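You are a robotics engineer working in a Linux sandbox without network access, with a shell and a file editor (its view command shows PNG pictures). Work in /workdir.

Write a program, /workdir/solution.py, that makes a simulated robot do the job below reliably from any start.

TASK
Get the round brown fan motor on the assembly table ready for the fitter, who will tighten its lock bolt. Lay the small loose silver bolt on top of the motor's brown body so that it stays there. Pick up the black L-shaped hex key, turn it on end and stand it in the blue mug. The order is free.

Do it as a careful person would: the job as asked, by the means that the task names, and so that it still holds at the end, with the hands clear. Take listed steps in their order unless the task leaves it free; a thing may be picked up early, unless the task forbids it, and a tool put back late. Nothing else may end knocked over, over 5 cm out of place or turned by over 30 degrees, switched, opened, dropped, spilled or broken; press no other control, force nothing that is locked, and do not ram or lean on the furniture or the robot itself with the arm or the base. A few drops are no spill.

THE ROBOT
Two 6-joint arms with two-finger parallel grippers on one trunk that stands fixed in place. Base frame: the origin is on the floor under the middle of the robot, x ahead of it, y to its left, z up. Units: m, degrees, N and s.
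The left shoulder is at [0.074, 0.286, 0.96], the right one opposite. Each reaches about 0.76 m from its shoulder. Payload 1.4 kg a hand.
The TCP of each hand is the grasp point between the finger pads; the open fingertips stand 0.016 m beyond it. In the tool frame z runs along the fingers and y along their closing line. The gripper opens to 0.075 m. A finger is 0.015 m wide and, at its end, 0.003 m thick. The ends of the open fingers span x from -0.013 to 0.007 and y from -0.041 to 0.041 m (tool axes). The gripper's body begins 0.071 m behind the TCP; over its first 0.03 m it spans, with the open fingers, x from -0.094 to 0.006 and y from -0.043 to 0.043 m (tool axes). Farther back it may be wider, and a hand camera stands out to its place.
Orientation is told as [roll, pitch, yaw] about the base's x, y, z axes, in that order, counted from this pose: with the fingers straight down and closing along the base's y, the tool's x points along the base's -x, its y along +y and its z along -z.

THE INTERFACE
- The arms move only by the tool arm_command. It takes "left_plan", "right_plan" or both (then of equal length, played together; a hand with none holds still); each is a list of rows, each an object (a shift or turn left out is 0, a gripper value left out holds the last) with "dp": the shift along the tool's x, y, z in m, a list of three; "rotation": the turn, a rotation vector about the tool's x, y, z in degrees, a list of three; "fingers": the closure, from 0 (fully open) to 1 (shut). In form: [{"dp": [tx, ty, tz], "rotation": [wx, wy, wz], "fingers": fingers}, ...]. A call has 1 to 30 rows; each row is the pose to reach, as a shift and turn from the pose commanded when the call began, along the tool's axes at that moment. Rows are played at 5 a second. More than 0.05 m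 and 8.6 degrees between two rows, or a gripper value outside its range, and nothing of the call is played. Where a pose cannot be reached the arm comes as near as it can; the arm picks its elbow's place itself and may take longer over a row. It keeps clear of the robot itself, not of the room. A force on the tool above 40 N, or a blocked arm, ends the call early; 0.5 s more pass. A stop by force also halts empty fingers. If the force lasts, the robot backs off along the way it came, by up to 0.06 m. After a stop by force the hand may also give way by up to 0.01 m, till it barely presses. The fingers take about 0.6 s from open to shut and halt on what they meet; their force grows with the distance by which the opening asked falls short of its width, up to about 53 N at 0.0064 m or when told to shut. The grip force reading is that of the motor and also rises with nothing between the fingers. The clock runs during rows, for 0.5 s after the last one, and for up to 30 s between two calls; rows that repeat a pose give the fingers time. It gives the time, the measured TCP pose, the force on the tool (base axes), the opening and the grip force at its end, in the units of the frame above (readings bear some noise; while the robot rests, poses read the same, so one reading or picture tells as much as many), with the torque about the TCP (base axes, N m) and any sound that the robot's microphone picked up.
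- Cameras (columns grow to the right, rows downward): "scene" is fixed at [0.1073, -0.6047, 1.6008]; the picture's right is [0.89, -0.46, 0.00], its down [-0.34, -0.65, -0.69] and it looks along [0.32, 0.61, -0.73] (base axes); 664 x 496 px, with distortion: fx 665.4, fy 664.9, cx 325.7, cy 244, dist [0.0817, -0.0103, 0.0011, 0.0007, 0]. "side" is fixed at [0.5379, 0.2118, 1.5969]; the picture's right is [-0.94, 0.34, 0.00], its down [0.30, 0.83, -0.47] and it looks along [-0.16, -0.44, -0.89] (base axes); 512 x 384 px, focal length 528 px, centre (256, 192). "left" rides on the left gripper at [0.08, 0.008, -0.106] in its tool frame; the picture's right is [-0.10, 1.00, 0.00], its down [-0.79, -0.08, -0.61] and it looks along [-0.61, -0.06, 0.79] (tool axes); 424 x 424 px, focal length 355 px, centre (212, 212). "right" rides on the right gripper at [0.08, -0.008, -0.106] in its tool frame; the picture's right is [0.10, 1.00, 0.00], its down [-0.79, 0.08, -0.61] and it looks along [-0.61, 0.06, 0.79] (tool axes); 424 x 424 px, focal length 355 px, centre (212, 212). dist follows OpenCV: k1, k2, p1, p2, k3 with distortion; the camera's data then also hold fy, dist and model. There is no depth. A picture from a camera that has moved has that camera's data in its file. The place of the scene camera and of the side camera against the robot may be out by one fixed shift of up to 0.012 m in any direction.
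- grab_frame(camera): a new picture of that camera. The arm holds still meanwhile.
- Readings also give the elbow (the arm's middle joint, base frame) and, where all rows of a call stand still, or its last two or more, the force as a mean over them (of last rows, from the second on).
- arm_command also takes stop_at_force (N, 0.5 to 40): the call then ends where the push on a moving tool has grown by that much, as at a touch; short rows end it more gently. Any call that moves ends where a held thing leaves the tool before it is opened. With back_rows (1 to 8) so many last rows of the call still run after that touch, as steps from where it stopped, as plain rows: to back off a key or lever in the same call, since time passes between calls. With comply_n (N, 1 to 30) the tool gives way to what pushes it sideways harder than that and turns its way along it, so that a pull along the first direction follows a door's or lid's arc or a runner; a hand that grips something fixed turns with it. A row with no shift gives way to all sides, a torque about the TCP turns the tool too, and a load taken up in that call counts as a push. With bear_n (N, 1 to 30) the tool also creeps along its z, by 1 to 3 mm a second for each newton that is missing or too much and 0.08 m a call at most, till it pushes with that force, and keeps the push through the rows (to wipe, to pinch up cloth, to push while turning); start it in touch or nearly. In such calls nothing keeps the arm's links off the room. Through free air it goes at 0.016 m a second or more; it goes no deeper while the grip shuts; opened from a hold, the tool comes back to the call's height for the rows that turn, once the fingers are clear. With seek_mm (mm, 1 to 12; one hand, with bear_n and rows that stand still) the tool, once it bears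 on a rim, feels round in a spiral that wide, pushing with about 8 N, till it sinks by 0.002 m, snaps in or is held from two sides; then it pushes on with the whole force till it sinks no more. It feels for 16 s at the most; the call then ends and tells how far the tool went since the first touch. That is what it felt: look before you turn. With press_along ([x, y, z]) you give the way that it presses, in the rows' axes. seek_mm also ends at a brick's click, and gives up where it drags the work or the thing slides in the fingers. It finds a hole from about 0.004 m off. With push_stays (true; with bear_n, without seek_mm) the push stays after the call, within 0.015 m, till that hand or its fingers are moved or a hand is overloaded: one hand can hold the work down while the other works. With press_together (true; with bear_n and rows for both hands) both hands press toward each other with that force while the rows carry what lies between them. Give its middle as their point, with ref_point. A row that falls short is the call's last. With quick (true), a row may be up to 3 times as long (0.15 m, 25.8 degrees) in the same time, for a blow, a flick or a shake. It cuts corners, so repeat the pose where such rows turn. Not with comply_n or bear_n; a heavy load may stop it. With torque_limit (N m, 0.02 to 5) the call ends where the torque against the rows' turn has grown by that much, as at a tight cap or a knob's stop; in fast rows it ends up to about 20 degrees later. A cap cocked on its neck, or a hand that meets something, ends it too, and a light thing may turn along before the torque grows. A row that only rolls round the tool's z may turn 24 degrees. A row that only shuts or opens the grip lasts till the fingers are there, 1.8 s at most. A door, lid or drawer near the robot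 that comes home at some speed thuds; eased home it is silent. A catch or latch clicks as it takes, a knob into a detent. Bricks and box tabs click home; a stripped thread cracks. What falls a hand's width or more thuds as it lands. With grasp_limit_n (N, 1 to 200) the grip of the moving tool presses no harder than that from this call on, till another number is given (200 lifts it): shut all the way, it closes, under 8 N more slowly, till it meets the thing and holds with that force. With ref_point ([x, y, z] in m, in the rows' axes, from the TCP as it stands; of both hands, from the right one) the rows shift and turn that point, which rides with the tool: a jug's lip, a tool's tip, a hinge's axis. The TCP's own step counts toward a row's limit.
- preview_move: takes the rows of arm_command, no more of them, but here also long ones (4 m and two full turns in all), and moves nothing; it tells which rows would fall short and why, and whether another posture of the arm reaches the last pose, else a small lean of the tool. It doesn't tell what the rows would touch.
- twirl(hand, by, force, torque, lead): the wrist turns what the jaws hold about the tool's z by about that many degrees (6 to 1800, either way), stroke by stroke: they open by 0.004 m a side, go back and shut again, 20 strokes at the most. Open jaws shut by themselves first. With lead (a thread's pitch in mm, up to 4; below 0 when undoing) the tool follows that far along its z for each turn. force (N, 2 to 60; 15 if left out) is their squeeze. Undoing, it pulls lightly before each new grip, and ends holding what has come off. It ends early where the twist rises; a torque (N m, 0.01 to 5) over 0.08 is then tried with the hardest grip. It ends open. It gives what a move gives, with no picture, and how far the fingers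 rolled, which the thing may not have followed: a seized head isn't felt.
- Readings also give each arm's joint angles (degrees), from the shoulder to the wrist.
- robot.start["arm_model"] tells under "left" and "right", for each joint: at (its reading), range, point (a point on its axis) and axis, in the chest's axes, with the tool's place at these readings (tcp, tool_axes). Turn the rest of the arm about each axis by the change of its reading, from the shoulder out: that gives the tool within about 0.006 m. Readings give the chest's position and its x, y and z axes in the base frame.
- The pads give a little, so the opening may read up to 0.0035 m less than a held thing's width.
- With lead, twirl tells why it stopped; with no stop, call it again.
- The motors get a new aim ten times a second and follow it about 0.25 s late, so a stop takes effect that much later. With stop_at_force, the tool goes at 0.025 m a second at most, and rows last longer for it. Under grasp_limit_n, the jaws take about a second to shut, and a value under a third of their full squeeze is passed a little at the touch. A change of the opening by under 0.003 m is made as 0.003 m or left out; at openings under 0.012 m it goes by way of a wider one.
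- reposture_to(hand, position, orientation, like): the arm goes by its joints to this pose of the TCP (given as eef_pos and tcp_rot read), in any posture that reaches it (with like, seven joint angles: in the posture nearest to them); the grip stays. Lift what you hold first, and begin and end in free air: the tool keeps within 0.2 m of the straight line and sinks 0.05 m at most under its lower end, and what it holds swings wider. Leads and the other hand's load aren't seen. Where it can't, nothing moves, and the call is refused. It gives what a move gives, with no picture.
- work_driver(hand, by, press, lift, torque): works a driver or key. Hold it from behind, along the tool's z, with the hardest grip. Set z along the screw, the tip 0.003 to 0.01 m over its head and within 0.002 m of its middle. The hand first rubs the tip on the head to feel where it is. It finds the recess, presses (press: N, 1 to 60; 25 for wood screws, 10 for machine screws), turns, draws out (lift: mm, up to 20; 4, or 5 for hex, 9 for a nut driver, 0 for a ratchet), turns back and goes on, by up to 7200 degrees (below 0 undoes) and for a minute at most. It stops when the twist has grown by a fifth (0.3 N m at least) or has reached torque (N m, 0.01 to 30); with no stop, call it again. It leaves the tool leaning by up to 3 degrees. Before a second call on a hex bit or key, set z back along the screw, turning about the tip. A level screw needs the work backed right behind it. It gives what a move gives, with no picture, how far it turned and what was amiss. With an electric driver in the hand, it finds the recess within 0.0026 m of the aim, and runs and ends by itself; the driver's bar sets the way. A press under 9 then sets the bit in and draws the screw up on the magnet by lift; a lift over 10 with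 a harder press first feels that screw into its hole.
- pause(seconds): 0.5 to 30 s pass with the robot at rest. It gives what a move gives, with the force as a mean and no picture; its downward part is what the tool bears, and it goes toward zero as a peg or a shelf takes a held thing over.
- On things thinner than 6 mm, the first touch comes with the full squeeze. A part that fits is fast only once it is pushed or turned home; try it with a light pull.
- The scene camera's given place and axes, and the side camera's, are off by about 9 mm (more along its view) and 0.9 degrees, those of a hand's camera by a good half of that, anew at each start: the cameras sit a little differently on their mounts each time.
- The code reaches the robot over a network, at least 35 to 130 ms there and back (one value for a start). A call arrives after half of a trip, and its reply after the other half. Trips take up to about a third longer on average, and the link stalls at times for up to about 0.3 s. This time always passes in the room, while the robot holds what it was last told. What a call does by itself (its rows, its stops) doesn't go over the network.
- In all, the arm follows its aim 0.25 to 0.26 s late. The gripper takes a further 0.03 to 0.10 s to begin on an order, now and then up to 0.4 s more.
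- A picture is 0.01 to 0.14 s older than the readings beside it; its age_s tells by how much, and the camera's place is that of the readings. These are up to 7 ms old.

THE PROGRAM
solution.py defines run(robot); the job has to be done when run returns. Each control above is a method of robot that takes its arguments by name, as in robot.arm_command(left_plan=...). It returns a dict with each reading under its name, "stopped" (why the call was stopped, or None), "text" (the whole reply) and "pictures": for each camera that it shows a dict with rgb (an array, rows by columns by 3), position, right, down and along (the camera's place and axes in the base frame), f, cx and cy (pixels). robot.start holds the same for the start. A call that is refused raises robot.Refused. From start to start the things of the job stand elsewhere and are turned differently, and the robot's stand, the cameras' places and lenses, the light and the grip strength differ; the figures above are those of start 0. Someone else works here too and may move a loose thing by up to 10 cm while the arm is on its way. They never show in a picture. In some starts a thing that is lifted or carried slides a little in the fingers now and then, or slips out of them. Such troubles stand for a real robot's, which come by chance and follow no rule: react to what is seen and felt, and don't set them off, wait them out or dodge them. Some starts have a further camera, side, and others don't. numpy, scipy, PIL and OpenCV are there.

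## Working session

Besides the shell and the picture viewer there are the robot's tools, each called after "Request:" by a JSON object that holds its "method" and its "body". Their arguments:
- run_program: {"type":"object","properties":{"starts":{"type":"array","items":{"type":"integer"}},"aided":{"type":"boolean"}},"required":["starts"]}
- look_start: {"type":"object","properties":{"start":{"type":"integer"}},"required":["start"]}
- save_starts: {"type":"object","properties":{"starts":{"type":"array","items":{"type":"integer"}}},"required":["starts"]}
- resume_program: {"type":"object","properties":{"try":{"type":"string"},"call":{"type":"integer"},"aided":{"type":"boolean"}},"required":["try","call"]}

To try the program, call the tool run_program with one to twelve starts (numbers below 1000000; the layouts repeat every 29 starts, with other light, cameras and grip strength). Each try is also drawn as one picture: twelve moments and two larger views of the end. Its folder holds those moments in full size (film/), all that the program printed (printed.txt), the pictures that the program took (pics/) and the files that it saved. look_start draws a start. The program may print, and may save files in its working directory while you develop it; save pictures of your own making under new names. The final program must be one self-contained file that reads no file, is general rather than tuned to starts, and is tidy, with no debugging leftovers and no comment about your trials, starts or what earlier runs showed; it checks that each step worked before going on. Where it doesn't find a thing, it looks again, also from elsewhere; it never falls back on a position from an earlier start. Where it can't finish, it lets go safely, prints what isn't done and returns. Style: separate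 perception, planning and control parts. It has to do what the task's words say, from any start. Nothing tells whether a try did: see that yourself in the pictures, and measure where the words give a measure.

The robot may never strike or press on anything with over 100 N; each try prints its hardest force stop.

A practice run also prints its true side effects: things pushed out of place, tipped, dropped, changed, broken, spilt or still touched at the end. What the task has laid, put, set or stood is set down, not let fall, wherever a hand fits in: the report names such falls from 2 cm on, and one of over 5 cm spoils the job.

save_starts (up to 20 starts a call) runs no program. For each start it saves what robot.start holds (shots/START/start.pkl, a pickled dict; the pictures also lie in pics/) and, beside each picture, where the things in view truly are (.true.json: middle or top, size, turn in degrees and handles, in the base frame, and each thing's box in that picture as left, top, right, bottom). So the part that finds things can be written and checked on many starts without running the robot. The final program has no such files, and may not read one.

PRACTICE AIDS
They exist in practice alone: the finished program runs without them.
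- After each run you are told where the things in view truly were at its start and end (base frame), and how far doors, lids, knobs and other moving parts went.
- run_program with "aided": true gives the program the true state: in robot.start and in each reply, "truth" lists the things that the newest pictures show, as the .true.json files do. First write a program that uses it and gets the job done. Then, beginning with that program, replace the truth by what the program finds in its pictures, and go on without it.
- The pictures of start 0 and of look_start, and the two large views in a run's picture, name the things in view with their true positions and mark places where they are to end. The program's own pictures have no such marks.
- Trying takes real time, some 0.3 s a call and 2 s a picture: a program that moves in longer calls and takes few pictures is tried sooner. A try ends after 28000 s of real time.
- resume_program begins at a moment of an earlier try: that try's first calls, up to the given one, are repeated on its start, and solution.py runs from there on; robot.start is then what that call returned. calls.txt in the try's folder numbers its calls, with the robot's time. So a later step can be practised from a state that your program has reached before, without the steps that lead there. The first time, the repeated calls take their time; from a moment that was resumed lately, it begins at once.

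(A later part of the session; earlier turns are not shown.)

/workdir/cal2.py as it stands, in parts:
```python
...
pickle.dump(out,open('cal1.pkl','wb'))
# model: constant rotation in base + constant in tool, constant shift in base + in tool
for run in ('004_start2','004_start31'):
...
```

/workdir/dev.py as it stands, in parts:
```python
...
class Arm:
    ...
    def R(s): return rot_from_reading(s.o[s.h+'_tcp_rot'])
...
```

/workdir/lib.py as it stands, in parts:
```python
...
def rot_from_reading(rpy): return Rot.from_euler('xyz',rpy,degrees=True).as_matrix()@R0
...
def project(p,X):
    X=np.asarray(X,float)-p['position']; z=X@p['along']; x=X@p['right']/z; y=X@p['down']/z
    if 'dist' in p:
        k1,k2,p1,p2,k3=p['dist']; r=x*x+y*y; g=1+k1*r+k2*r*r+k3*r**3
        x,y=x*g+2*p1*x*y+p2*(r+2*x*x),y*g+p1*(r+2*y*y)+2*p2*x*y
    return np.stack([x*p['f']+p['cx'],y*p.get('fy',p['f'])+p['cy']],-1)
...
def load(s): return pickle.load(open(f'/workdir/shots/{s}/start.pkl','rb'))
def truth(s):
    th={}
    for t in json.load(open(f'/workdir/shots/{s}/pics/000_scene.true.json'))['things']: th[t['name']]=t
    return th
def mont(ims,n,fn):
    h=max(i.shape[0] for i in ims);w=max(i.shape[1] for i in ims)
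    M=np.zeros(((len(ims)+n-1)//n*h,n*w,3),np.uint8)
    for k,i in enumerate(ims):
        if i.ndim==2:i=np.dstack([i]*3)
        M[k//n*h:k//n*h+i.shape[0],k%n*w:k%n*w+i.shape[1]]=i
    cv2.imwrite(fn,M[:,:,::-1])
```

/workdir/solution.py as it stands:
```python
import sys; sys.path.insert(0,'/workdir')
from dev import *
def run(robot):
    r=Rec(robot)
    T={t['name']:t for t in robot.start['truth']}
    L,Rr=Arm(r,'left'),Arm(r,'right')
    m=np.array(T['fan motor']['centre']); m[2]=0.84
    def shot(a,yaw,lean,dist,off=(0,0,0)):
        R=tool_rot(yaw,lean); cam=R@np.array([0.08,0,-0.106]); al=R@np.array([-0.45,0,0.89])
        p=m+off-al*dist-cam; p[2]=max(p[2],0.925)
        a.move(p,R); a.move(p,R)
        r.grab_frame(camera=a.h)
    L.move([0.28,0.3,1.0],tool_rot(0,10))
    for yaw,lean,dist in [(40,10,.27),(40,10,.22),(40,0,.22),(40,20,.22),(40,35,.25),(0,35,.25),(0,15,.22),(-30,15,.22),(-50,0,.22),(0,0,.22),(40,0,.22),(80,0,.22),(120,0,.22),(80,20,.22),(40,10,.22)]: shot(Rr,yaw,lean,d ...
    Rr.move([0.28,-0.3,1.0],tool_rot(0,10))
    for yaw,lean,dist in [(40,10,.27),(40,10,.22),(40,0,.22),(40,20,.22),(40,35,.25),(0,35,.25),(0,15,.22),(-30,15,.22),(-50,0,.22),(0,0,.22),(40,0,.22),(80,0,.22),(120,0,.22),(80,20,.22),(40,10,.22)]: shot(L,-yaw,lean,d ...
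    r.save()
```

View /workdir/view/a.png

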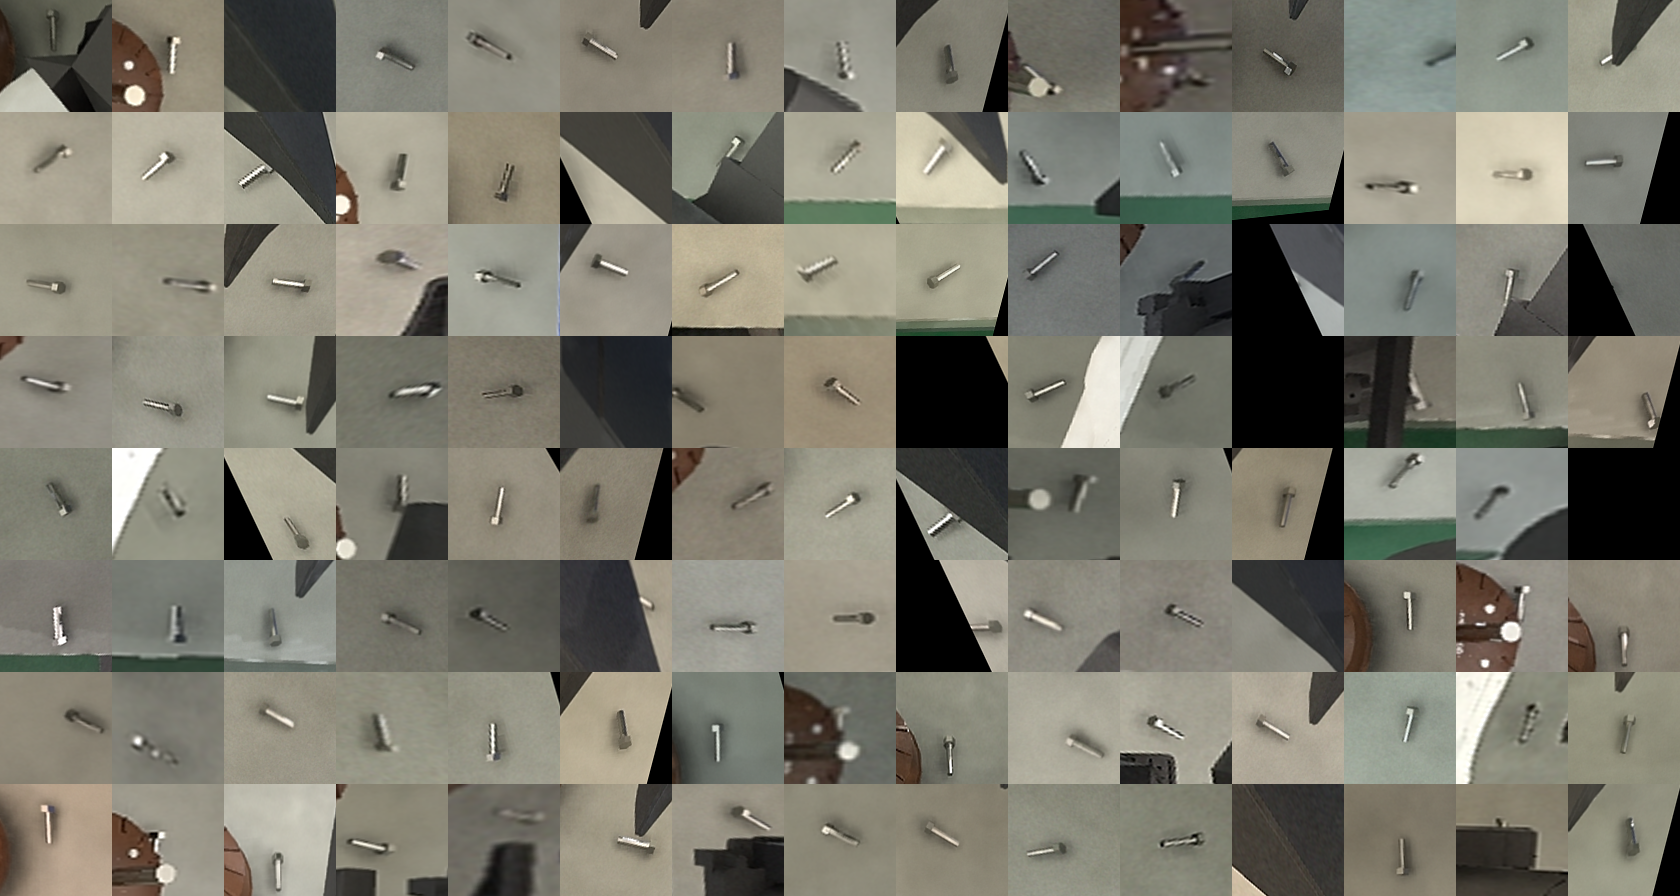

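```bash
cd /workdir; cat > t9.py <<'E'
from lib import *
log=pickle.load(open('runs/003_start1/log.pkl','rb'))
ims=[]
for i,h,c,yaw,half,z in [(3,'right',(0.343,-0.21),-118,(.035,.035),.784),(6,'right',(0.343,-0.21),-118,(.035,.035),.784),(30,'left',(.379,.044),-85,(.07,.07),.7825)]:
    p=log[i][2]['pictures'][h]; a=np.radians(yaw); u=np.array([np.cos(a),np.sin(a),0]); v=np.array([-u[1],u[0],0]); px=half[0]/280
    V,U=np.meshgrid(-np.arange(-280,280)*px,np.arange(-280,280)*px,indexing='ij'); G=np.r_[c,z]+U[...,None]*u+V[...,None]*v
    uv=project(p,G).astype('f4'); im=cv2.remap(p['rgb'],uv[...,0],uv[...,1],cv2.INTER_CUBIC); st=int(round(.01/px)); im[::st,::4]=(255,0,0); im[::4,::st]=(255,0,0); ims.append(im)
mont(ims,3,'view/a.png')
E
python3 t9.py
```

```text
(no output)
```

View /workdir/view/a.png

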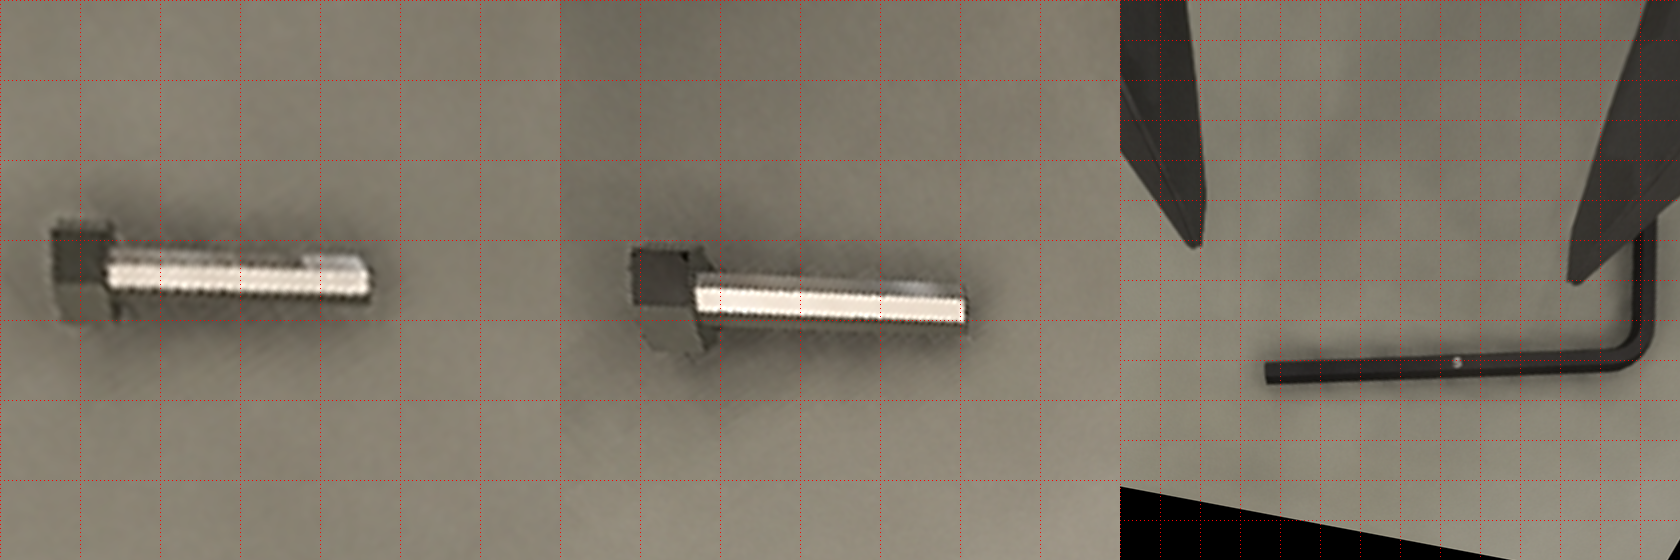

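```bash
mkdir -p /workdir/src; cd /workdir
cat > build.py <<'E'
import glob,sys
s='\n\n'.join(open(f).read() for f in sorted(glob.glob('/workdir/src/[0-9]*.py')))
open('/workdir/core.py','w').write(s)
if len(sys.argv)>1: s+='\n\n'+open('/workdir/src/'+sys.argv[1]+'_tail.py').read()
open('/workdir/solution.py','w').write(s)
E
cat > src/00_head.py <<'E'
"""Lay the loose bolt on the fan motor and stand the hex key in the blue mug.

Parts: geometry, perception, calibration, planning, control and the job itself.
Lengths are in metres and angles in degrees; places are in the base frame.
"""
from dataclasses import dataclass, field, replace

import cv2
import numpy as np
from scipy import ndimage
from scipy.optimize import least_squares
from scipy.spatial.transform import Rotation

# ---------------------------------------------------------------------------
# Dimensions of the things, the table and the hand
# ---------------------------------------------------------------------------
TABLE_Z = 0.78
WORK_AREA = ((0.22, 0.80), (-0.62, 0.44))       # x and y range that is searched

MOTOR_PROFILE = ((0.061, 0.009), (0.0718, 0.0303), (0.0718, 0.0335),
                 (0.0652, 0.050), (0.040, 0.060))  # (radius, height) of the body
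MOTOR_RADIUS, MOTOR_HEIGHT = 0.073, 0.060
MOTOR_FLAT_RADIUS = 0.040
SHAFT_RADIUS, SHAFT_HEIGHT = 0.008, 0.115

MUG_PROFILE = ((0.037, 0.001), (0.040, 0.008), (0.0405, 0.070))
MUG_RADIUS, MUG_HEIGHT, MUG_FLOOR = 0.043, 0.080, 0.004
RIM_RADIUS, RIM_HEIGHT, RIM_BEAD = 0.0408, 0.078, 0.0022
MUG_HANDLE_REACH = 0.075

KEY_LONG, KEY_SHORT, KEY_RADIUS = 0.0922, 0.033, 0.0027   # legs from the corner
BOLT_LENGTH, BOLT_HEAD_LENGTH = 0.036, 0.006
BOLT_SHANK_RADIUS, BOLT_HEAD_RADIUS, BOLT_AXIS_HEIGHT = 0.0031, 0.0057, 0.004

FULL_OPENING = 0.075
TIP_Z, TIP_X = 0.016, (-0.004, 0.006)           # end of a finger, tool frame
TIP_HALF_THICKNESS = 0.0017
E
cat > src/10_geometry.py <<'E'
# ---------------------------------------------------------------------------
# Geometry
# ---------------------------------------------------------------------------
UP = np.array([0.0, 0.0, 1.0])
FINGERS_DOWN = np.diag([-1.0, 1.0, -1.0])


def turn(vector):
    """Rotation matrix of a rotation vector given in degrees."""
    return cv2.Rodrigues(np.radians(np.asarray(vector, float)))[0]


def turn_of(matrix):
    """Rotation vector, in degrees, of a rotation matrix."""
    return np.degrees(Rotation.from_matrix(matrix).as_rotvec())


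def level(angle):
    """Horizontal unit vector (or vectors) at this angle from the base's x."""
    angle = np.radians(angle)
    return np.stack([np.cos(angle), np.sin(angle), np.zeros_like(angle)], -1)


def bearing(vector):
    return float(np.degrees(np.arctan2(vector[1], vector[0])))


def wrap(angle):
    return (angle + 180.0) % 360.0 - 180.0


def gap(a, b):
    """Horizontal distance between two places."""
    return float(np.hypot(a[0] - b[0], a[1] - b[1]))


def tool_axes(yaw, lean):
    """Tool axes with a level closing line; with lean > 0 the fingers point towards yaw."""
    return turn([0, 0, yaw]) @ turn([0, -lean, 0]) @ FINGERS_DOWN


def ring(radius, height, count=48):
    return level(np.arange(count) * 360.0 / count) * radius + UP * height


@dataclass
class Pose:
    """A place of the TCP with the yaw and lean of the tool."""
    point: np.ndarray
    yaw: float
    lean: float

    @property
    def axes(self):
        return tool_axes(self.yaw, self.lean)

    def shifted(self, shift):
        return Pose(self.point + shift, self.yaw, self.lean)

    def towards(self, other, share):
        return Pose(self.point + share * (other.point - self.point),
                    self.yaw + share * (other.yaw - self.yaw),
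                    self.lean + share * (other.lean - self.lean))

    @staticmethod
    def carrying(tool_point, place, yaw, lean):
        """The pose that brings a point of the tool frame to a place."""
        return Pose(place - tool_axes(yaw, lean) @ tool_point, yaw, lean)


class Camera:
    """A pinhole camera; the columns of axes are right, down and along."""

    def __init__(self, position, axes, focal, centre, distortion=None):
        self.position, self.axes = position, axes
        self.focal, self.centre, self.distortion = focal, centre, distortion

    @staticmethod
    def of(picture):
        axes = np.column_stack([picture[name] for name in ("right", "down", "along")])
        return Camera(np.array(picture["position"], float), Rotation.from_matrix(axes).as_matrix(),
                      np.array([picture["f"], picture.get("fy", picture["f"])]),
                      np.array([picture["cx"], picture["cy"]]), picture.get("dist"))

    def placed(self, position, axes):
        return Camera(position, axes, self.focal, self.centre, self.distortion)

    def depth(self, points):
        return (points - self.position) @ self.axes[:, 2]

    def project(self, points):
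        local = (points - self.position) @ self.axes
        depth = np.maximum(local[..., 2], 1e-4)
        x, y = local[..., 0] / depth, local[..., 1] / depth
        if self.distortion is not None:
            k1, k2, p1, p2, k3 = self.distortion
            r = np.minimum(x * x + y * y, 1.0)
            gain = 1 + r * (k1 + r * (k2 + r * k3))
            x, y = (x * gain + 2 * p1 * x * y + p2 * (r + 2 * x * x),
                    y * gain + 2 * p2 * x * y + p1 * (r + 2 * y * y))
        return np.stack([x, y], -1) * self.focal + self.centre


class Kinematics:
    """The arm's six joints, from the model that the robot gives at the start."""
    JOINTS = [0, 1, 3, 4, 5, 6]

    def __init__(self, start, hand):
        model = start["arm_model"][hand]
        chest = np.array(start["chest position"])
        self.zero = np.array(model["at"])[self.JOINTS]
        self.low, self.high = np.array(model["range"])[self.JOINTS].T
        self.points = np.array(model["point"])[self.JOINTS] + chest
        axes = np.array(model["axis"])[self.JOINTS]
        self.axes = axes / np.linalg.norm(axes, axis=1, keepdims=True)
        self.tcp = np.array(model["tcp"]) + chest
        self.tool = Rotation.from_matrix(np.array(model["tool_axes"]).T).as_matrix()

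    def forward(self, joints):
        """TCP, tool axes, and a point and the direction of each joint's axis."""
        rotation, shift, points, axes = np.eye(3), np.zeros(3), [], []
        for point, axis, angle in zip(self.points, self.axes, joints - self.zero):
            points.append(rotation @ point + shift)
            axes.append(rotation @ axis)
            step = turn(axis * angle)
            shift = shift + rotation @ (point - step @ point)
            rotation = rotation @ step
        return rotation @ self.tcp + shift, rotation @ self.tool, np.array(points), np.array(axes)

    def jacobian(self, joints):
        """Shift (m) and turn (degrees) of the tool for a degree of each joint."""
        tcp, _, points, axes = self.forward(joints)
        return np.radians(np.cross(axes, tcp - points).T), axes.T

    def inverse(self, pose, joints=None):
        """Joint angles for a pose, searched from the given ones; None if out of reach."""
        joints = self.guess(pose) if joints is None else joints
        goal = pose.axes
        for _ in range(25):
            tcp, tool, points, axes = self.forward(joints)
            error = np.r_[pose.point - tcp, 0.2 * cv2.Rodrigues(goal @ tool.T)[0].ravel()]
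            if error @ error < 1e-7:
                return joints
            slope = np.r_[np.cross(axes, tcp - points).T, 0.2 * axes.T]
            step = np.degrees(slope.T @ np.linalg.solve(slope @ slope.T + 3e-5 * np.eye(6), error))
            joints = np.clip(joints + step * min(1.0, 25.0 / np.abs(step).max()), self.low, self.high)
        return None

    def guess(self, pose):
        swing = self.swing(pose.point)
        first = self.zero[0] + self.axes[0, 2] * (swing - self.swing(self.points[3]))
        last = self.zero[5] + np.sign(self.axes[5, 2]) * (
            pose.yaw - swing - bearing(-self.tool[:, 0]) + self.swing(self.points[3]))
        return np.clip([first, 40.0, 70.0, 45.0, 90.0, last], self.low, self.high)

    def swing(self, place):
        """Direction of a place as seen from the shoulder."""
        return bearing(place - self.points[0])

    def slack(self, joints):
        """Degrees left to the nearest joint limit; a nearly straight elbow counts as one."""
        return float(min((joints - self.low).min(), (self.high - joints).min(), (160.0 - joints[2]) / 2))
E
cat > src/20_perception.py <<'E'
# ---------------------------------------------------------------------------
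# Perception
# ---------------------------------------------------------------------------
@dataclass
class Thing:
    """Something seen in a picture.

    place is the foot of the motor's or mug's axis, the corner of the key or the
    middle of the bolt. heading points along the key's long leg, the bolt's shank
    or the mug's handle; side tells on which side the key's short leg lies. marks
    are points of the thing's own frame with their pixels, and distance is that of
    the first mark from the camera, where the thing's size tells it.
    """
    name: str
    place: np.ndarray
    heading: float = None
    side: int = 1
    score: float = 0.0
    marks: list = field(default_factory=list)
    distance: float = None


class View:
    """A colour-balanced picture with its camera and the pixels that the hand leaves free."""

    def __init__(self, rgb, camera, hidden=None):
        self.camera = camera
        self.free = np.ones(rgb.shape[:2], np.float32)
        if hidden is not None:
            self.free[hidden] = 0.0
        colour = rgb.astype(np.float32)
        top, bottom = colour.max(2), colour.min(2)
        grey = (top - bottom < 0.3 * top) & (top > 55) & (top < 245) & (self.free > 0)
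        if grey.sum() > 500:
            tint = np.median(colour[grey] / colour[grey].mean(1, keepdims=True), axis=0)
            colour /= tint
        self.colour = colour
        self.light = colour.max(2)
        smooth = cv2.GaussianBlur(colour, (0, 0), 0.8)
        red, green, blue = smooth.transpose(2, 0, 1)
        self.redness = (red - green) / (red + green + 10)
        self.blueness = (blue - np.maximum(red, green)) / (blue + red + 10)
        self.tinted = (smooth.max(2) - smooth.min(2)) / (smooth.max(2) + 10)

    def at_pixels(self, image, pixels):
        flat = pixels.reshape(-1, 2)
        values = ndimage.map_coordinates(image, [flat[:, 1], flat[:, 0]], order=1, mode="constant")
        return values.reshape(pixels.shape[:-1])

    def at(self, image, points):
        return self.at_pixels(image, self.camera.project(points))

    def pixel_size(self, point):
        return float(self.camera.depth(point) / self.camera.focal[0])


class PlanView:
    """A view resampled on a level grid; the first index runs along heading, the second to its left."""

    def __init__(self, view, origin, extent, step, heading=0.0):
        self.step = step
        self.first, self.second = (np.arange(low, high + step / 2, step) for low, high in extent)
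        self.points = (origin + self.first[:, None, None] * level(heading)
                       + self.second[None, :, None] * level(heading + 90.0))
        self.pixels = np.clip(view.camera.project(self.points), -1e4, 1e4).astype(np.float32)
        self.free = self.of(view.free, cv2.BORDER_CONSTANT) > 0.99

    def of(self, image, border=cv2.BORDER_REPLICATE):
        return cv2.remap(image, self.pixels[..., 0], self.pixels[..., 1], cv2.INTER_LINEAR, borderMode=border)

    def cells(self, length):
        """The odd number of cells nearest to a length."""
        return 2 * int(length / self.step / 2) + 1

    def disc(self, diameter):
        return cv2.getStructuringElement(cv2.MORPH_ELLIPSE, (self.cells(diameter),) * 2)

    def lookup(self, image, cells):
        index = np.rint(cells).astype(int)
        return image[np.clip(index[..., 0], 0, image.shape[0] - 1), np.clip(index[..., 1], 0, image.shape[1] - 1)]


def search_area(view, height, step, near, radius):
    """Plan view of the whole work area, or of the surroundings of a place."""
    if near is None:
        return PlanView(view, UP * (TABLE_Z + height), WORK_AREA, step)
    return PlanView(view, np.array([near[0], near[1], TABLE_Z + height]), [(-radius, radius)] * 2, step)


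def table_like(view, plan):
    """Cells that are as pale and colourless as the bare table."""
    light, plain = plan.of(view.light), (plan.of(view.tinted) < 0.13) & plan.free
    if plain.sum() < 50:
        return plain
    usual = np.percentile(light[plain], 65)
    return plain & (light > 0.55 * usual) & (light < 1.6 * usual)


def pattern(along, across, angles, step):
    """Cell offsets of a set of points, for each of the angles."""
    along, across = np.broadcast_arrays(np.asarray(along, float), np.asarray(across, float))
    return (along.ravel()[:, None] * level(angles)[:, None, :2]
            + across.ravel()[:, None] * level(angles + 90.0)[:, None, :2]) / step


# --- fingers ---------------------------------------------------------------
def finger_outline(opening, side):
    """Outline of one finger as the hand camera sees it, in the tool frame."""
    outline = np.array([[-0.085, 0.0, -0.060], [-0.051, 0.0, -0.046], [-0.037, 0.0, -0.036],
                        [-0.017, 0.0, 0.0], [-0.004, 0.0, 0.0143], [0.006, 0.0004, 0.016],
                        [0.006, 0.003, 0.016], [0.0055, 0.0082, -0.010], [0.0055, 0.020, -0.038],
                        [0.0055, 0.030, -0.062], [-0.040, 0.060, -0.090]])
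    return (outline + [0.0, opening / 2, 0.0]) * [1, side, 1]


def fingertip(side):
    return np.array([TIP_X[1], side * (FULL_OPENING / 2 + TIP_HALF_THICKNESS), TIP_Z])


def hand_mask(mount, opening, shape, margin):
    """Pixels hidden by the fingers and the gripper's body; mount is the camera in the tool frame."""
    mask = np.zeros(shape, np.uint8)
    for side in (-1, 1):
        cv2.fillPoly(mask, [np.rint(mount.project(finger_outline(opening, side))).astype(np.int32)], 1)
    body = np.array([[-0.002, -0.2, -0.0525], [-0.002, 0.2, -0.0525], [0.0, 0.2, -0.11], [0.0, -0.2, -0.11]])
    cv2.fillPoly(mask, [np.rint(mount.project(body)).astype(np.int32)], 1)
    return cv2.dilate(mask, cv2.getStructuringElement(cv2.MORPH_ELLIPSE, (2 * margin + 1,) * 2)) > 0


def find_fingertips(rgb, mount):
    """Pixels of the two tips of the fully open fingers, or None where they do not stand out."""
    light = np.log(cv2.GaussianBlur(rgb.max(2).astype(np.float32), (0, 0), 0.6) + 10)
    half, reach, fine, tips = 22, 42, 8, []
    for side in (-1, 1):
        expected = mount.project(fingertip(side))
        corners = mount.project(finger_outline(FULL_OPENING, side)) - expected + [half, half - 12]
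        shape = np.zeros(((2 * half + 1) * fine,) * 2, np.float32)
        cv2.fillPoly(shape, [np.rint((corners + 0.5) * fine - 0.5).astype(np.int32)], 1.0)
        shape = cv2.resize(shape, (2 * half + 1,) * 2, interpolation=cv2.INTER_AREA)
        left, top = np.rint(expected).astype(int) - [half + reach, half - 12 + reach]
        window = light[top:top + 2 * (half + reach) + 1, left:left + 2 * (half + reach) + 1]
        match = cv2.matchTemplate(window, 1.0 - shape, cv2.TM_CCOEFF_NORMED)
        _, best, _, (u, v) = cv2.minMaxLoc(match[1:-1, 1:-1])
        if best < 0.93:
            return None
        offset = [(line[0] - line[2]) / (2 * (line[0] - 2 * line[1] + line[2]) - 1e-9)
                  for line in (match[v + 1, u:u + 3], match[v:v + 3, u + 1])]
        tips.append(np.array([left + u + 1 + half, top + v + 1 + half - 12]) + offset)
    return np.array(tips)


# --- motor and mug ---------------------------------------------------------
def outline_of(camera, points, count):
    """Evenly spread points on the outline of a convex body, with outward normals in the picture."""
    pixels = camera.project(points)
    hull = cv2.convexHull(pixels.astype(np.float32), returnPoints=False)[:, 0]
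    hull = np.r_[hull, hull[0]]
    sides = np.diff(pixels[hull], axis=0)
    lengths = np.linalg.norm(sides, axis=1) + 1e-9
    run = np.r_[0.0, np.cumsum(lengths)]
    stations = (np.arange(count) + 0.5) * run[-1] / count
    index = np.searchsorted(run, stations) - 1
    share = ((stations - run[index]) / lengths[index])[:, None]
    normals = sides[index, ::-1] * [1, -1] / lengths[index, None]
    return points[hull[index]] * (1 - share) + points[hull[index + 1]] * share, normals


def falling_edges(view, image, pixels, normals, reach):
    """Offset along each normal of the steepest fall of the image, and the height of that fall."""
    offsets = np.arange(-reach - 2.5, reach + 2.51, 0.5)
    track = pixels[:, None] + normals[:, None] * offsets[None, :, None]
    values = view.at_pixels(image, track)
    free = ndimage.minimum_filter1d(view.at_pixels(view.free, track), 11, axis=1) > 0.99
    fall = -ndimage.gaussian_filter1d(values, 2.0, axis=1, order=1) * 5.0 * free
    peak = 5 + np.argmax((fall * (1 - 0.4 * (offsets / (reach + 2.5)) ** 2))[:, 5:-5], axis=1)
    before, at, after = (fall[np.arange(len(fall)), peak + k] for k in (-1, 0, 1))
    nudge = np.clip((before - after) / np.minimum(2 * (before - 2 * at + after), -1e-9), -0.5, 0.5)
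    return offsets[peak] + 0.5 * nudge, at * (before > 0) * (after > 0)


def motor_contours(view, place):
    body = np.concatenate([ring(radius, height) for radius, height in MOTOR_PROFILE]) + place
    points, normals = outline_of(view.camera, body, 90)
    excess = view.colour[..., 0] - view.colour[..., 1]
    inside = view.at(excess, place + ring(0.05, 0.055, 24))
    return [(points, normals, excess / max(np.percentile(inside, 70), 8.0), 0.2, 0.0)]


def mug_contours(view, place):
    body = np.concatenate([ring(radius, height) for radius, height in MUG_PROFILE]) + place
    points, normals = outline_of(view.camera, body, 70)
    low = points[:, 2] < place[2] + MUG_PROFILE[-1][1] - 0.004
    excess = view.colour[..., 2] - view.colour[..., 0]
    contours = [(points[low], normals[low], excess / 60.0, 0.12, 0.0)]
    rim, normals = outline_of(view.camera, place + ring(RIM_RADIUS, RIM_HEIGHT), 60)
    bead = RIM_BEAD / view.pixel_size(place + UP * RIM_HEIGHT)
    if view.camera.position[2] > place[2] + RIM_HEIGHT + 0.03:
        contours.append((rim, normals, np.log(view.colour[..., 0] + 15), 0.25, -bead))
    return contours


def fit_round_thing(view, contours_of, place, height_play):
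    """Move a round thing till its contours lie on edges. Gives the place and the share of them that do."""
    pixel = view.pixel_size(place + UP * 0.05)
    share = 0.0
    for reach in (0.016, 0.010, 0.006, 0.003, 0.003):
        reach = max(reach / pixel, 2.5)
        points, normals, offsets, strong = [], [], [], []
        for contour, normal, image, least, inset in contours_of(view, place):
            found, fall = falling_edges(view, image, view.camera.project(contour) + inset * normal, normal, reach)
            points.append(contour)
            normals.append(normal)
            offsets.append(found)
            strong.append(fall > least)
        points, normals, offsets, strong = map(np.concatenate, (points, normals, offsets, strong))
        if strong.sum() < 12:
            return place, 0.0
        pixels = view.camera.project(points)
        slope = np.column_stack([((view.camera.project(points + 1e-4 * axis) - pixels) * normals).sum(1) / 1e-4
                                 for axis in np.eye(3)])
        shift, tolerance = np.zeros(3), max(reach / 4, 0.7)
        prior = np.diag(1 / np.array([0.05, 0.05, height_play]) ** 2)
        for _ in range(6):
            weight = strong / (1 + ((offsets - slope @ shift) / tolerance) ** 2) / 4
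            shift = np.linalg.solve(slope.T @ (slope * weight[:, None]) + prior,
                                    slope.T @ (weight * offsets) + prior @ UP * (TABLE_Z - place[2]))
        place = place + shift
        share = float(np.mean(strong & (np.abs(offsets - slope @ shift) < max(1.2, 0.0015 / pixel))))
    return place, share


def find_round_thing(view, name, painted, radius, middle, contours_of, near, search):
    """The motor or the mug: a patch of its paint of the right size, then the fit of its outline."""
    plan = search_area(view, middle, 0.004, near, search + 0.1)
    paint = ((plan.of(painted.astype(np.float32)) > 0.5) & plan.free).astype(np.float32)
    inner, outer = (cv2.filter2D(paint, -1, plan.disc(size).astype(np.float32), borderType=cv2.BORDER_CONSTANT)
                    for size in (2 * radius, 2 * radius + 0.18))
    apart = cv2.filter2D(paint, -1, plan.disc(2 * radius + 0.10).astype(np.float32), borderType=cv2.BORDER_CONSTANT)
    cover = (inner - (outer - apart)) / plan.disc(2 * radius).sum()
    best = None
    for _ in range(2):
        cell = np.unravel_index(np.argmax(cover), cover.shape)
        if cover[cell] < 0.15:
            break
        cv2.circle(cover, (int(cell[1]), int(cell[0])), plan.cells(1.5 * radius), 0.0, -1)
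        spot = plan.points[cell] - UP * middle
        away = level(bearing(spot - view.camera.position))
        for start in (spot, spot + 0.02 * away, spot - 0.02 * away):
            place, share = fit_round_thing(view, contours_of, start, 0.008)
            if share > 0.3 and abs(place[2] - TABLE_Z) < 0.04 and (best is None or share > best.score):
                centre = place + UP * middle
                best = Thing(name, place, score=share, marks=[(UP * middle, view.camera.project(centre))],
                             distance=float(np.linalg.norm(centre - view.camera.position)))
    return best


def find_motor(view, near=None, search=0.15):
    return find_round_thing(view, "motor", view.redness > 0.09, MOTOR_RADIUS, 0.035, motor_contours, near, search)


def find_mug(view, near=None, search=0.15):
    return find_round_thing(view, "mug", view.blueness > 0.15, MUG_RADIUS, 0.045, mug_contours, near, search)


# --- hex key ---------------------------------------------------------------
def find_key(view, near=None, search=0.2):
    """The key lying on the table: a thin dark L with pale table on both sides."""
    plan = search_area(view, KEY_RADIUS, 0.0015, near, search)
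    light = plan.of(view.light)
    behind = cv2.morphologyEx(light, cv2.MORPH_CLOSE, plan.disc(0.017))
    dark = np.clip((1 - light / (behind + 5) - 0.2) / 0.3, 0, 1) * plan.free
    wide = np.where(plan.free, cv2.dilate(dark, np.ones((3, 3))), 0.3)
    table = np.where(plan.free, table_like(view, plan) * (1 - dark), 0.4)
    anchors = np.argwhere((dark > 0.5) & (cv2.blur(table, (plan.cells(0.025),) * 2) > 0.3))
    if len(anchors) == 0:
        return None
    anchors = anchors[::1 + len(anchors) // 4000]
    angles, lead = np.arange(0.0, 360.0, 2.0), 0.010
    long_leg = np.linspace(0.0, KEY_LONG - lead - 0.006, 9)
    straight = plan.lookup(wide, anchors[:, None, None] + pattern(long_leg, 0, angles, plan.step)).mean(2)
    anchor, angle = np.unravel_index(np.argsort(-straight, axis=None)[:3000], straight.shape)

    def mean_of(image, along, across):
        return plan.lookup(image, anchors[anchor, None] + pattern(along, across, angles[angle], plan.step)).mean(1)

    stem = (straight[anchor, angle] * mean_of(table, long_leg[:, None], [-0.009, 0.009])
            - 0.5 * mean_of(dark, KEY_LONG - lead + np.array([0.010, 0.016]), 0)
            - 0.5 * mean_of(dark, -lead - np.array([0.008, 0.014]), 0))
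    short_leg = np.linspace(0.010, KEY_SHORT - 0.004, 4)
    scores = np.array([0.6 * stem + 0.4 * mean_of(wide, -lead, side * short_leg)
                       * (0.5 + 0.5 * mean_of(table, [[-lead - 0.009], [-lead + 0.009]], side * short_leg))
                       for side in (-1, 1)])
    side, best = np.unravel_index(np.argmax(scores), scores.shape)
    if scores[side, best] < 0.62:
        return None
    heading = angles[angle[best]]
    corner = plan.points[tuple(anchors[anchor[best]])] - lead * level(heading)
    key = Thing("key", corner, heading, 2 * int(side) - 1, float(scores[side, best]))
    return refine_key(view, refine_key(view, key))


def trace_leg(view, corner, heading, length):
    """Centre line of a leg of the key as a point and a heading, and its end if that is in sight."""
    plan = PlanView(view, corner, [(0.009, length + 0.020), (-0.009, 0.009)], 0.0004, heading)
    light = plan.of(view.light)
    flank = np.minimum(light[:, :4].mean(1), light[:, -4:].mean(1))
    dark = np.clip((0.75 - light / (flank[:, None] + 1)) / 0.25, 0, 1)
    width = dark.sum(1) * plan.step
    clear = plan.free.all(1) & (flank > 0.6 * np.percentile(flank, 80))
    solid = clear & (width > 0.003) & (width < 0.011)
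    used = solid & (plan.first < length - 0.006)
    if used.sum() < 12:
        return corner, heading, None
    middle = (dark @ plan.second) / (dark.sum(1) + 1e-9)
    for _ in range(3):
        slant, offset = np.polyfit(plan.first[used], middle[used], 1)
        misses = np.abs(middle - slant * plan.first - offset)
        used &= misses < max(0.0004, 2.5 * np.median(misses[used]))
    point, heading = corner + offset * level(heading + 90.0), heading + np.degrees(np.arctan(slant))
    last = np.flatnonzero(solid & (misses < 0.002)).max(initial=0)
    if last + 12 >= len(width) or not clear[last - 5:last + 12].all() or width[last + 6:last + 12].max() > 0.001:
        return point, heading, None
    reach = plan.first[last - 5] + plan.step * (np.minimum(width[last - 5:last + 12] / np.median(width[used]), 1).sum() - 0.5)
    sight = point + reach * level(heading) - view.camera.position
    reach -= 0.6 * KEY_RADIUS * abs(sight @ level(heading) / sight[2])
    return point, heading, point + reach * level(heading)


def refine_key(view, key):
    point, heading, tip = trace_leg(view, key.place, key.heading, KEY_LONG)
    short_point, short_heading, toe = trace_leg(view, key.place, heading + 90.0 * key.side, KEY_SHORT)
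    middle = short_point + 0.018 * level(short_heading)
    corner = point + ((middle - point) @ level(heading)) * level(heading)
    marks = [(np.zeros(3), view.camera.project(corner))]
    if tip is not None and abs(gap(tip, corner) / KEY_LONG - 1) < 0.12:
        marks.append((np.array([KEY_LONG, 0.0, 0.0]), view.camera.project(tip)))
    return replace(key, place=corner, heading=wrap(heading), marks=marks)


# --- bolt ------------------------------------------------------------------
def contrast_map(view, plan):
    """How much each cell differs in brightness from its wider surroundings."""
    light = plan.of(view.colour).mean(2)
    usual = cv2.medianBlur(np.clip(light, 0, 255).astype(np.uint8), plan.cells(0.03)).astype(np.float32)
    return np.abs(light - usual) / (usual + 10)


def find_bolt(view, near=None, search=0.15):
    """The bolt lying on the table: a short, colourless bar of shine and shade on bare table."""
    plan = search_area(view, BOLT_AXIS_HEIGHT, 0.0015, near, search)
    contrast = contrast_map(view, plan)
    busy = np.clip((cv2.blur(contrast, (3, 3)) - 0.05) / 0.2, 0, 1) * plan.free
    plain = (plan.of(view.tinted) < 0.22) & plan.free
    table = np.where(plan.free, table_like(view, plan) * (1 - busy), 0.5)
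    blob = cv2.blur(busy * plain, (plan.cells(0.012),) * 2)
    anchors = np.argwhere((blob > 0.2) & (cv2.blur(table, (plan.cells(0.06),) * 2) > 0.45))
    if len(anchors) == 0:
        return None
    anchors = anchors[::1 + len(anchors) // 5000]
    angles = np.arange(0.0, 180.0, 10.0)

    def values(image, along, across):
        return plan.lookup(image, anchors[:, None, None] + pattern(along, across, angles, plan.step))

    bar = values(busy * plain, np.linspace(-0.015, 0.015, 7)[:, None], [-0.0015, 0.0015])
    around = np.arange(0.0, 360.0, 15.0)
    alone = values(table, 0.032 * level(around)[:, 0], 0.019 * level(around)[:, 1]).mean(2)
    ends = values(busy, [-0.028, 0.028], 0).max(2)
    scores = (0.6 * bar.mean(2) + 0.4 * np.sort(bar, axis=2)[..., :5].mean(2)) * alone ** 2 * (1 - 0.7 * ends)
    anchor, angle = np.unravel_index(np.argmax(scores), scores.shape)
    if scores[anchor, angle] < 0.25:
        return None
    bolt = Thing("bolt", plan.points[tuple(anchors[anchor])], angles[angle], score=float(scores[anchor, angle]))
    return refine_bolt(view, bolt)


def bolt_outline(camera, place, heading):
    """Points on the outline of a lying bolt, with their outward normals in the picture."""
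    circle = ring(1.0, 0.0, 12)[:, [2, 0, 1]]
    axes = turn([0, 0, heading]) @ turn([0, 4.0, 0])
    neck = BOLT_HEAD_LENGTH - BOLT_LENGTH / 2
    parts = []
    for ends, radius, count in (((-BOLT_LENGTH / 2, neck), BOLT_HEAD_RADIUS, 26),
                                ((neck, BOLT_LENGTH / 2), BOLT_SHANK_RADIUS, 44)):
        body = np.concatenate([circle * radius + [end, 0, 0] for end in ends]) @ axes.T + place
        parts.append((*outline_of(camera, body, count), cv2.convexHull(camera.project(body).astype(np.float32))))
    points, normals = [], []
    for (own, normal, _), (_, _, other) in zip(parts, parts[::-1]):
        outside = [cv2.pointPolygonTest(other, tuple(map(float, pixel)), False) < 0 for pixel in camera.project(own)]
        points.append(own[outside])
        normals.append(normal[outside])
    return np.concatenate(points), np.concatenate(normals)


def refine_bolt(view, bolt, reach=0.005):
    """Shift, turn and scale the bolt's outline onto the edges in the picture."""
    light = np.log(cv2.GaussianBlur(view.colour.mean(2), (0, 0), 0.7) + 10)
    slopes = [cv2.Sobel(light, cv2.CV_32F, *order, scale=0.125) for order in ((1, 0), (0, 1))]

    def best_near(place, heading, scale, step, swing, growth):
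        shifts = np.stack(np.meshgrid(*[np.arange(-5, 6) * step] * 2, [0.0]), -1).reshape(-1, 3)
        best = (-1.0,)
        for angle in heading + swing:
            points, normals = bolt_outline(view.camera, place, angle)
            for size in scale * growth:
                pixels = view.camera.project(place + size * (points - place) + shifts[:, None])
                across = sum(view.at_pixels(slope, pixels) * normals[:, k] for k, slope in enumerate(slopes))
                scores = np.sqrt(np.minimum(np.abs(across), 0.12)).mean(1)
                best = max(best, (scores.max(), tuple(place + shifts[np.argmax(scores)]), angle, size))
        return best

    fits = [best_near(bolt.place, bolt.heading + flip, 1.0, reach / 5, np.arange(-12.0, 13.0, 4.0),
                      np.array([0.94, 1.0, 1.06])) for flip in (0.0, 180.0)]
    _, place, heading, _ = max(best_near(np.array(place), heading, size, 0.0003, np.arange(-3.0, 3.1, 1.0),
                                         np.array([0.97, 1.0, 1.03])) for _, place, heading, size in fits)
    place = np.array(place)
    return replace(bolt, place=place, heading=wrap(heading), marks=[(np.zeros(3), view.camera.project(place))])
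E
python3 build.py; cat > tp.py <<'E'
import lib,sys,os,time
from core import *
def nominal(st,h):
    c=Camera.of(st['pictures'][h]); R=lib.rot_from_reading(st[h+'_tcp_rot']); t=np.array(st[h+'_eef_pos'])
    return c.placed(R.T@(c.position-t),R.T@c.axes)
def true_things(T):
    o={}
    for n,t in T.items():
        if 'centre' not in t: continue
        c=np.array(t['centre']); y=t['yaw']
        if n=='fan motor': o['motor']=(c*[1,1,0]+UP*.78,None)
        if n=='enamel mug': o['mug']=((c-0.016*level(y))*[1,1,0]+UP*.78,y)
        if n=='hex key': o['key']=(c+.0447*level(y)-.0152*level(y+90),y+180)
        if n=='mounting bolt': o['bolt']=(c,y)
    if 'mug' in T and 'mug' not in o: o['mug']=(np.array(T['mug']['top'])*[1,1,0]+UP*.78,T['mug']['yaw'])
    return o
F=dict(motor=find_motor,mug=find_mug,key=find_key,bolt=find_bolt)
if __name__=='__main__':
  names=sys.argv[1].split(','); tt=0; n=0
  for name in names:
    ok=[];miss=[];bad=[]
    for s in sorted(int(x) for x in os.listdir('shots')):
        st=lib.load(s); T=true_things(lib.truth(s))
        for c,p in st['pictures'].items():
            hid=hand_mask(nominal(st,c),.075,p['rgb'].shape[:2],18) if c in('left','right') else None
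            v=View(p['rgb'],Camera.of(p),hid); t0=time.time(); r=F[name](v); tt+=time.time()-t0; n+=1
            vis=v.at(v.free,T[name][0][None]+UP*.02)[0]>0
            if r is None:
                if vis: miss.append(f'{s}{c[:2]}')
            elif gap(r.place,T[name][0])>0.05: bad.append(f'{s}{c[:2]}:{r.score:.2f}@{r.place[0]:.2f},{r.place[1]:.2f}')
            else: ok.append((gap(r.place,T[name][0]),r.place[2]-.78,r.score,0 if r.heading is None else abs(wrap(r.heading-T[name][1]))))
    ok=np.array(ok); print(name,'ok',len(ok),'pct 5/50/95 of gap,dz,score,dyaw',np.percentile(ok,[5,50,95],axis=0).T.round(3).tolist(),'flips',(ok[:,3]>90).sum(),'\n  miss',' '.join(miss),'\n  BAD',' '.join(bad))
  print('s per call',tt/n)
  k=0
  for s in sorted(int(x) for x in os.listdir('shots')):
    st=lib.load(s)
    for c in('left','right'): k+=find_fingertips(st['pictures'][c]['rgb'],nominal(st,c)) is not None
  print('tips',k)
E
python3 tp.py motor,mug,key,bolt
```

```text
motor ok 105 pct 5/50/95 of gap,dz,score,dyaw [[0.003, 0.013, 0.026], [-0.012, 0.001, 0.012], [0.422, 0.911, 1.0], [0.0, 0.0, 0.0]] flips 0 
  miss 6le 18si 23le 1000si 
  BAD 19ri:0.39@0.61,-0.05
mug ok 92 pct 5/50/95 of gap,dz,score,dyaw [[0.004, 0.017, 0.037], [-0.004, 0.003, 0.013], [0.331, 0.602, 0.89], [0.0, 0.0, 0.0]] flips 0 
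  miss 0si 1ri 1le 2si 5sc 6sc 7si 8sc 10si 19le 20sc 21ri 23sc 26le 26si 28si 58le 59ri 59le 3002le 4003le 
  BAD 
key ok 116 pct 5/50/95 of gap,dz,score,dyaw [[0.004, 0.015, 0.035], [0.003, 0.003, 0.003], [0.806, 1.0, 1.0], [0.075, 0.484, 3.294]] flips 0 
  miss 9le 19ri 30sc 
  BAD 3si:0.76@0.54,-0.05 17sc:1.00@0.40,0.16 27si:0.64@0.54,0.37 29sc:0.63@0.24,-0.21 3002le:0.65@0.50,0.09
bolt ok 55 pct 5/50/95 of gap,dz,score,dyaw [[0.005, 0.015, 0.032], [0.004, 0.004, 0.004], [0.543, 0.951, 1.0], [0.0, 2.0, 58.8]] flips 3 
  miss 14ri 
  BAD 0sc:0.92@0.39,-0.05 0le:0.84@0.36,-0.06 0si:0.92@0.37,-0.06 1le:0.84@0.40,-0.03 1si:0.92@0.39,0.01 2le:0.71@0.33,0.28 2si:0.88@0.42,0.27 3sc:0.75@0.41,-0.00 3le:0.77@0.53,0.02 3si:0.71@0.64,0.38 4sc:0.91@0.44,-0.10 4ri:0.90@0.43,-0.05 4le:0.56@0.36,-0.06 4si:0.92@0.45,-0.06 5ri:0.28@0.33,-0.53 5le:0.88@0.40,0.02 6le:0.72@0.65,0.17 7sc:0.92@0.45,0.01 7le:0.83@0.42,0.07 7si:0.89@0.45,0.01 8le:0.27@0.29,0.29 8si:0.87@0.35,0.00 9sc:0.91@0.38,-0.01 9le:0.64@0.34,-0.07 9si:0.85@0.39,-0.02 10sc:0.88@0.43,0.01 10le:0.31@0.66,0.25 10si:0.91@0.43,-0.02 11ri:0.76@0.38,-0.07 11le:0.69@0.33,-0.03 12sc:0.92@0.37,-0.02 12le:0.81@0.32,-0.00 12si:0.92@0.38,-0.01 13le:0.90@0.36,0.17 13si:0.89@0.37,0.15 14sc:0.92@0.36,0.18 14le:0.91@0.37,0.18 14si:0.87@0.37,0.20 15ri:0.77@0.36,-0.06 15le:0.71@0.40,-0.13 15si:0.92@0.35,-0.04 16le:0.92@0.52,0.14 16si:0.85@0.52,0.14 17le:0.92@0.41,0.08 17si:0.93@0.40,0.09 18le:0.91@0.33,0.22 18si:0.90@0.35,0.21 19sc:0.92@0.46,0.19 19le:0.66@0.45,0.20 19si:0.92@0.44,0.19 20le:0.92@0.38,0.08 20si:0.87@0.38,0.11 21sc:0.90@0.30,0.33 21le:0.92@0.30,0.33 22sc:0.92@0.48,0.08 22le:0.92@0.45,0.07 22si:0.92@0.48,0.09 23le:0.92@0.37,0.10 24le:0.88@0.30,0.22 25le:0.91@0.57,0.10 25si:0.91@0.56,0.11 26sc:0.90@0.48,0.18 26le:0.92@0.49,0.20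 26si:0.90@0.49,0.20 27sc:0.92@0.36,0.14 27le:0.92@0.37,0.14 28le:0.73@0.43,0.00 28si:0.91@0.45,-0.04 29le:0.90@0.36,-0.06 29si:0.91@0.38,-0.07 30le:0.91@0.40,-0.04 30si:0.66@0.34,0.03 31le:0.74@0.33,0.28 58le:0.76@0.36,-0.06 58si:0.88@0.37,-0.06 59le:0.84@0.37,0.04 1000le:0.92@0.37,0.18 1000si:0.91@0.37,0.18 2001ri:0.92@0.34,-0.08 2001le:0.27@0.29,0.29 2001si:0.91@0.36,-0.05 3002sc:0.92@0.36,-0.03 3002ri:0.92@0.36,-0.06 3002le:0.88@0.37,-0.05 3002si:0.62@0.57,0.21 4003sc:0.91@0.41,-0.02 4003ri:0.91@0.39,0.01 4003le:0.80@0.37,0.05 4003si:0.88@0.39,-0.00 5004sc:0.89@0.51,0.15 5004le:0.74@0.53,0.14 5004si:0.92@0.53,0.13 6005le:0.78@0.34,0.28 6005si:0.90@0.42,0.27
s per call 0.06615166254341602
tips 52
```

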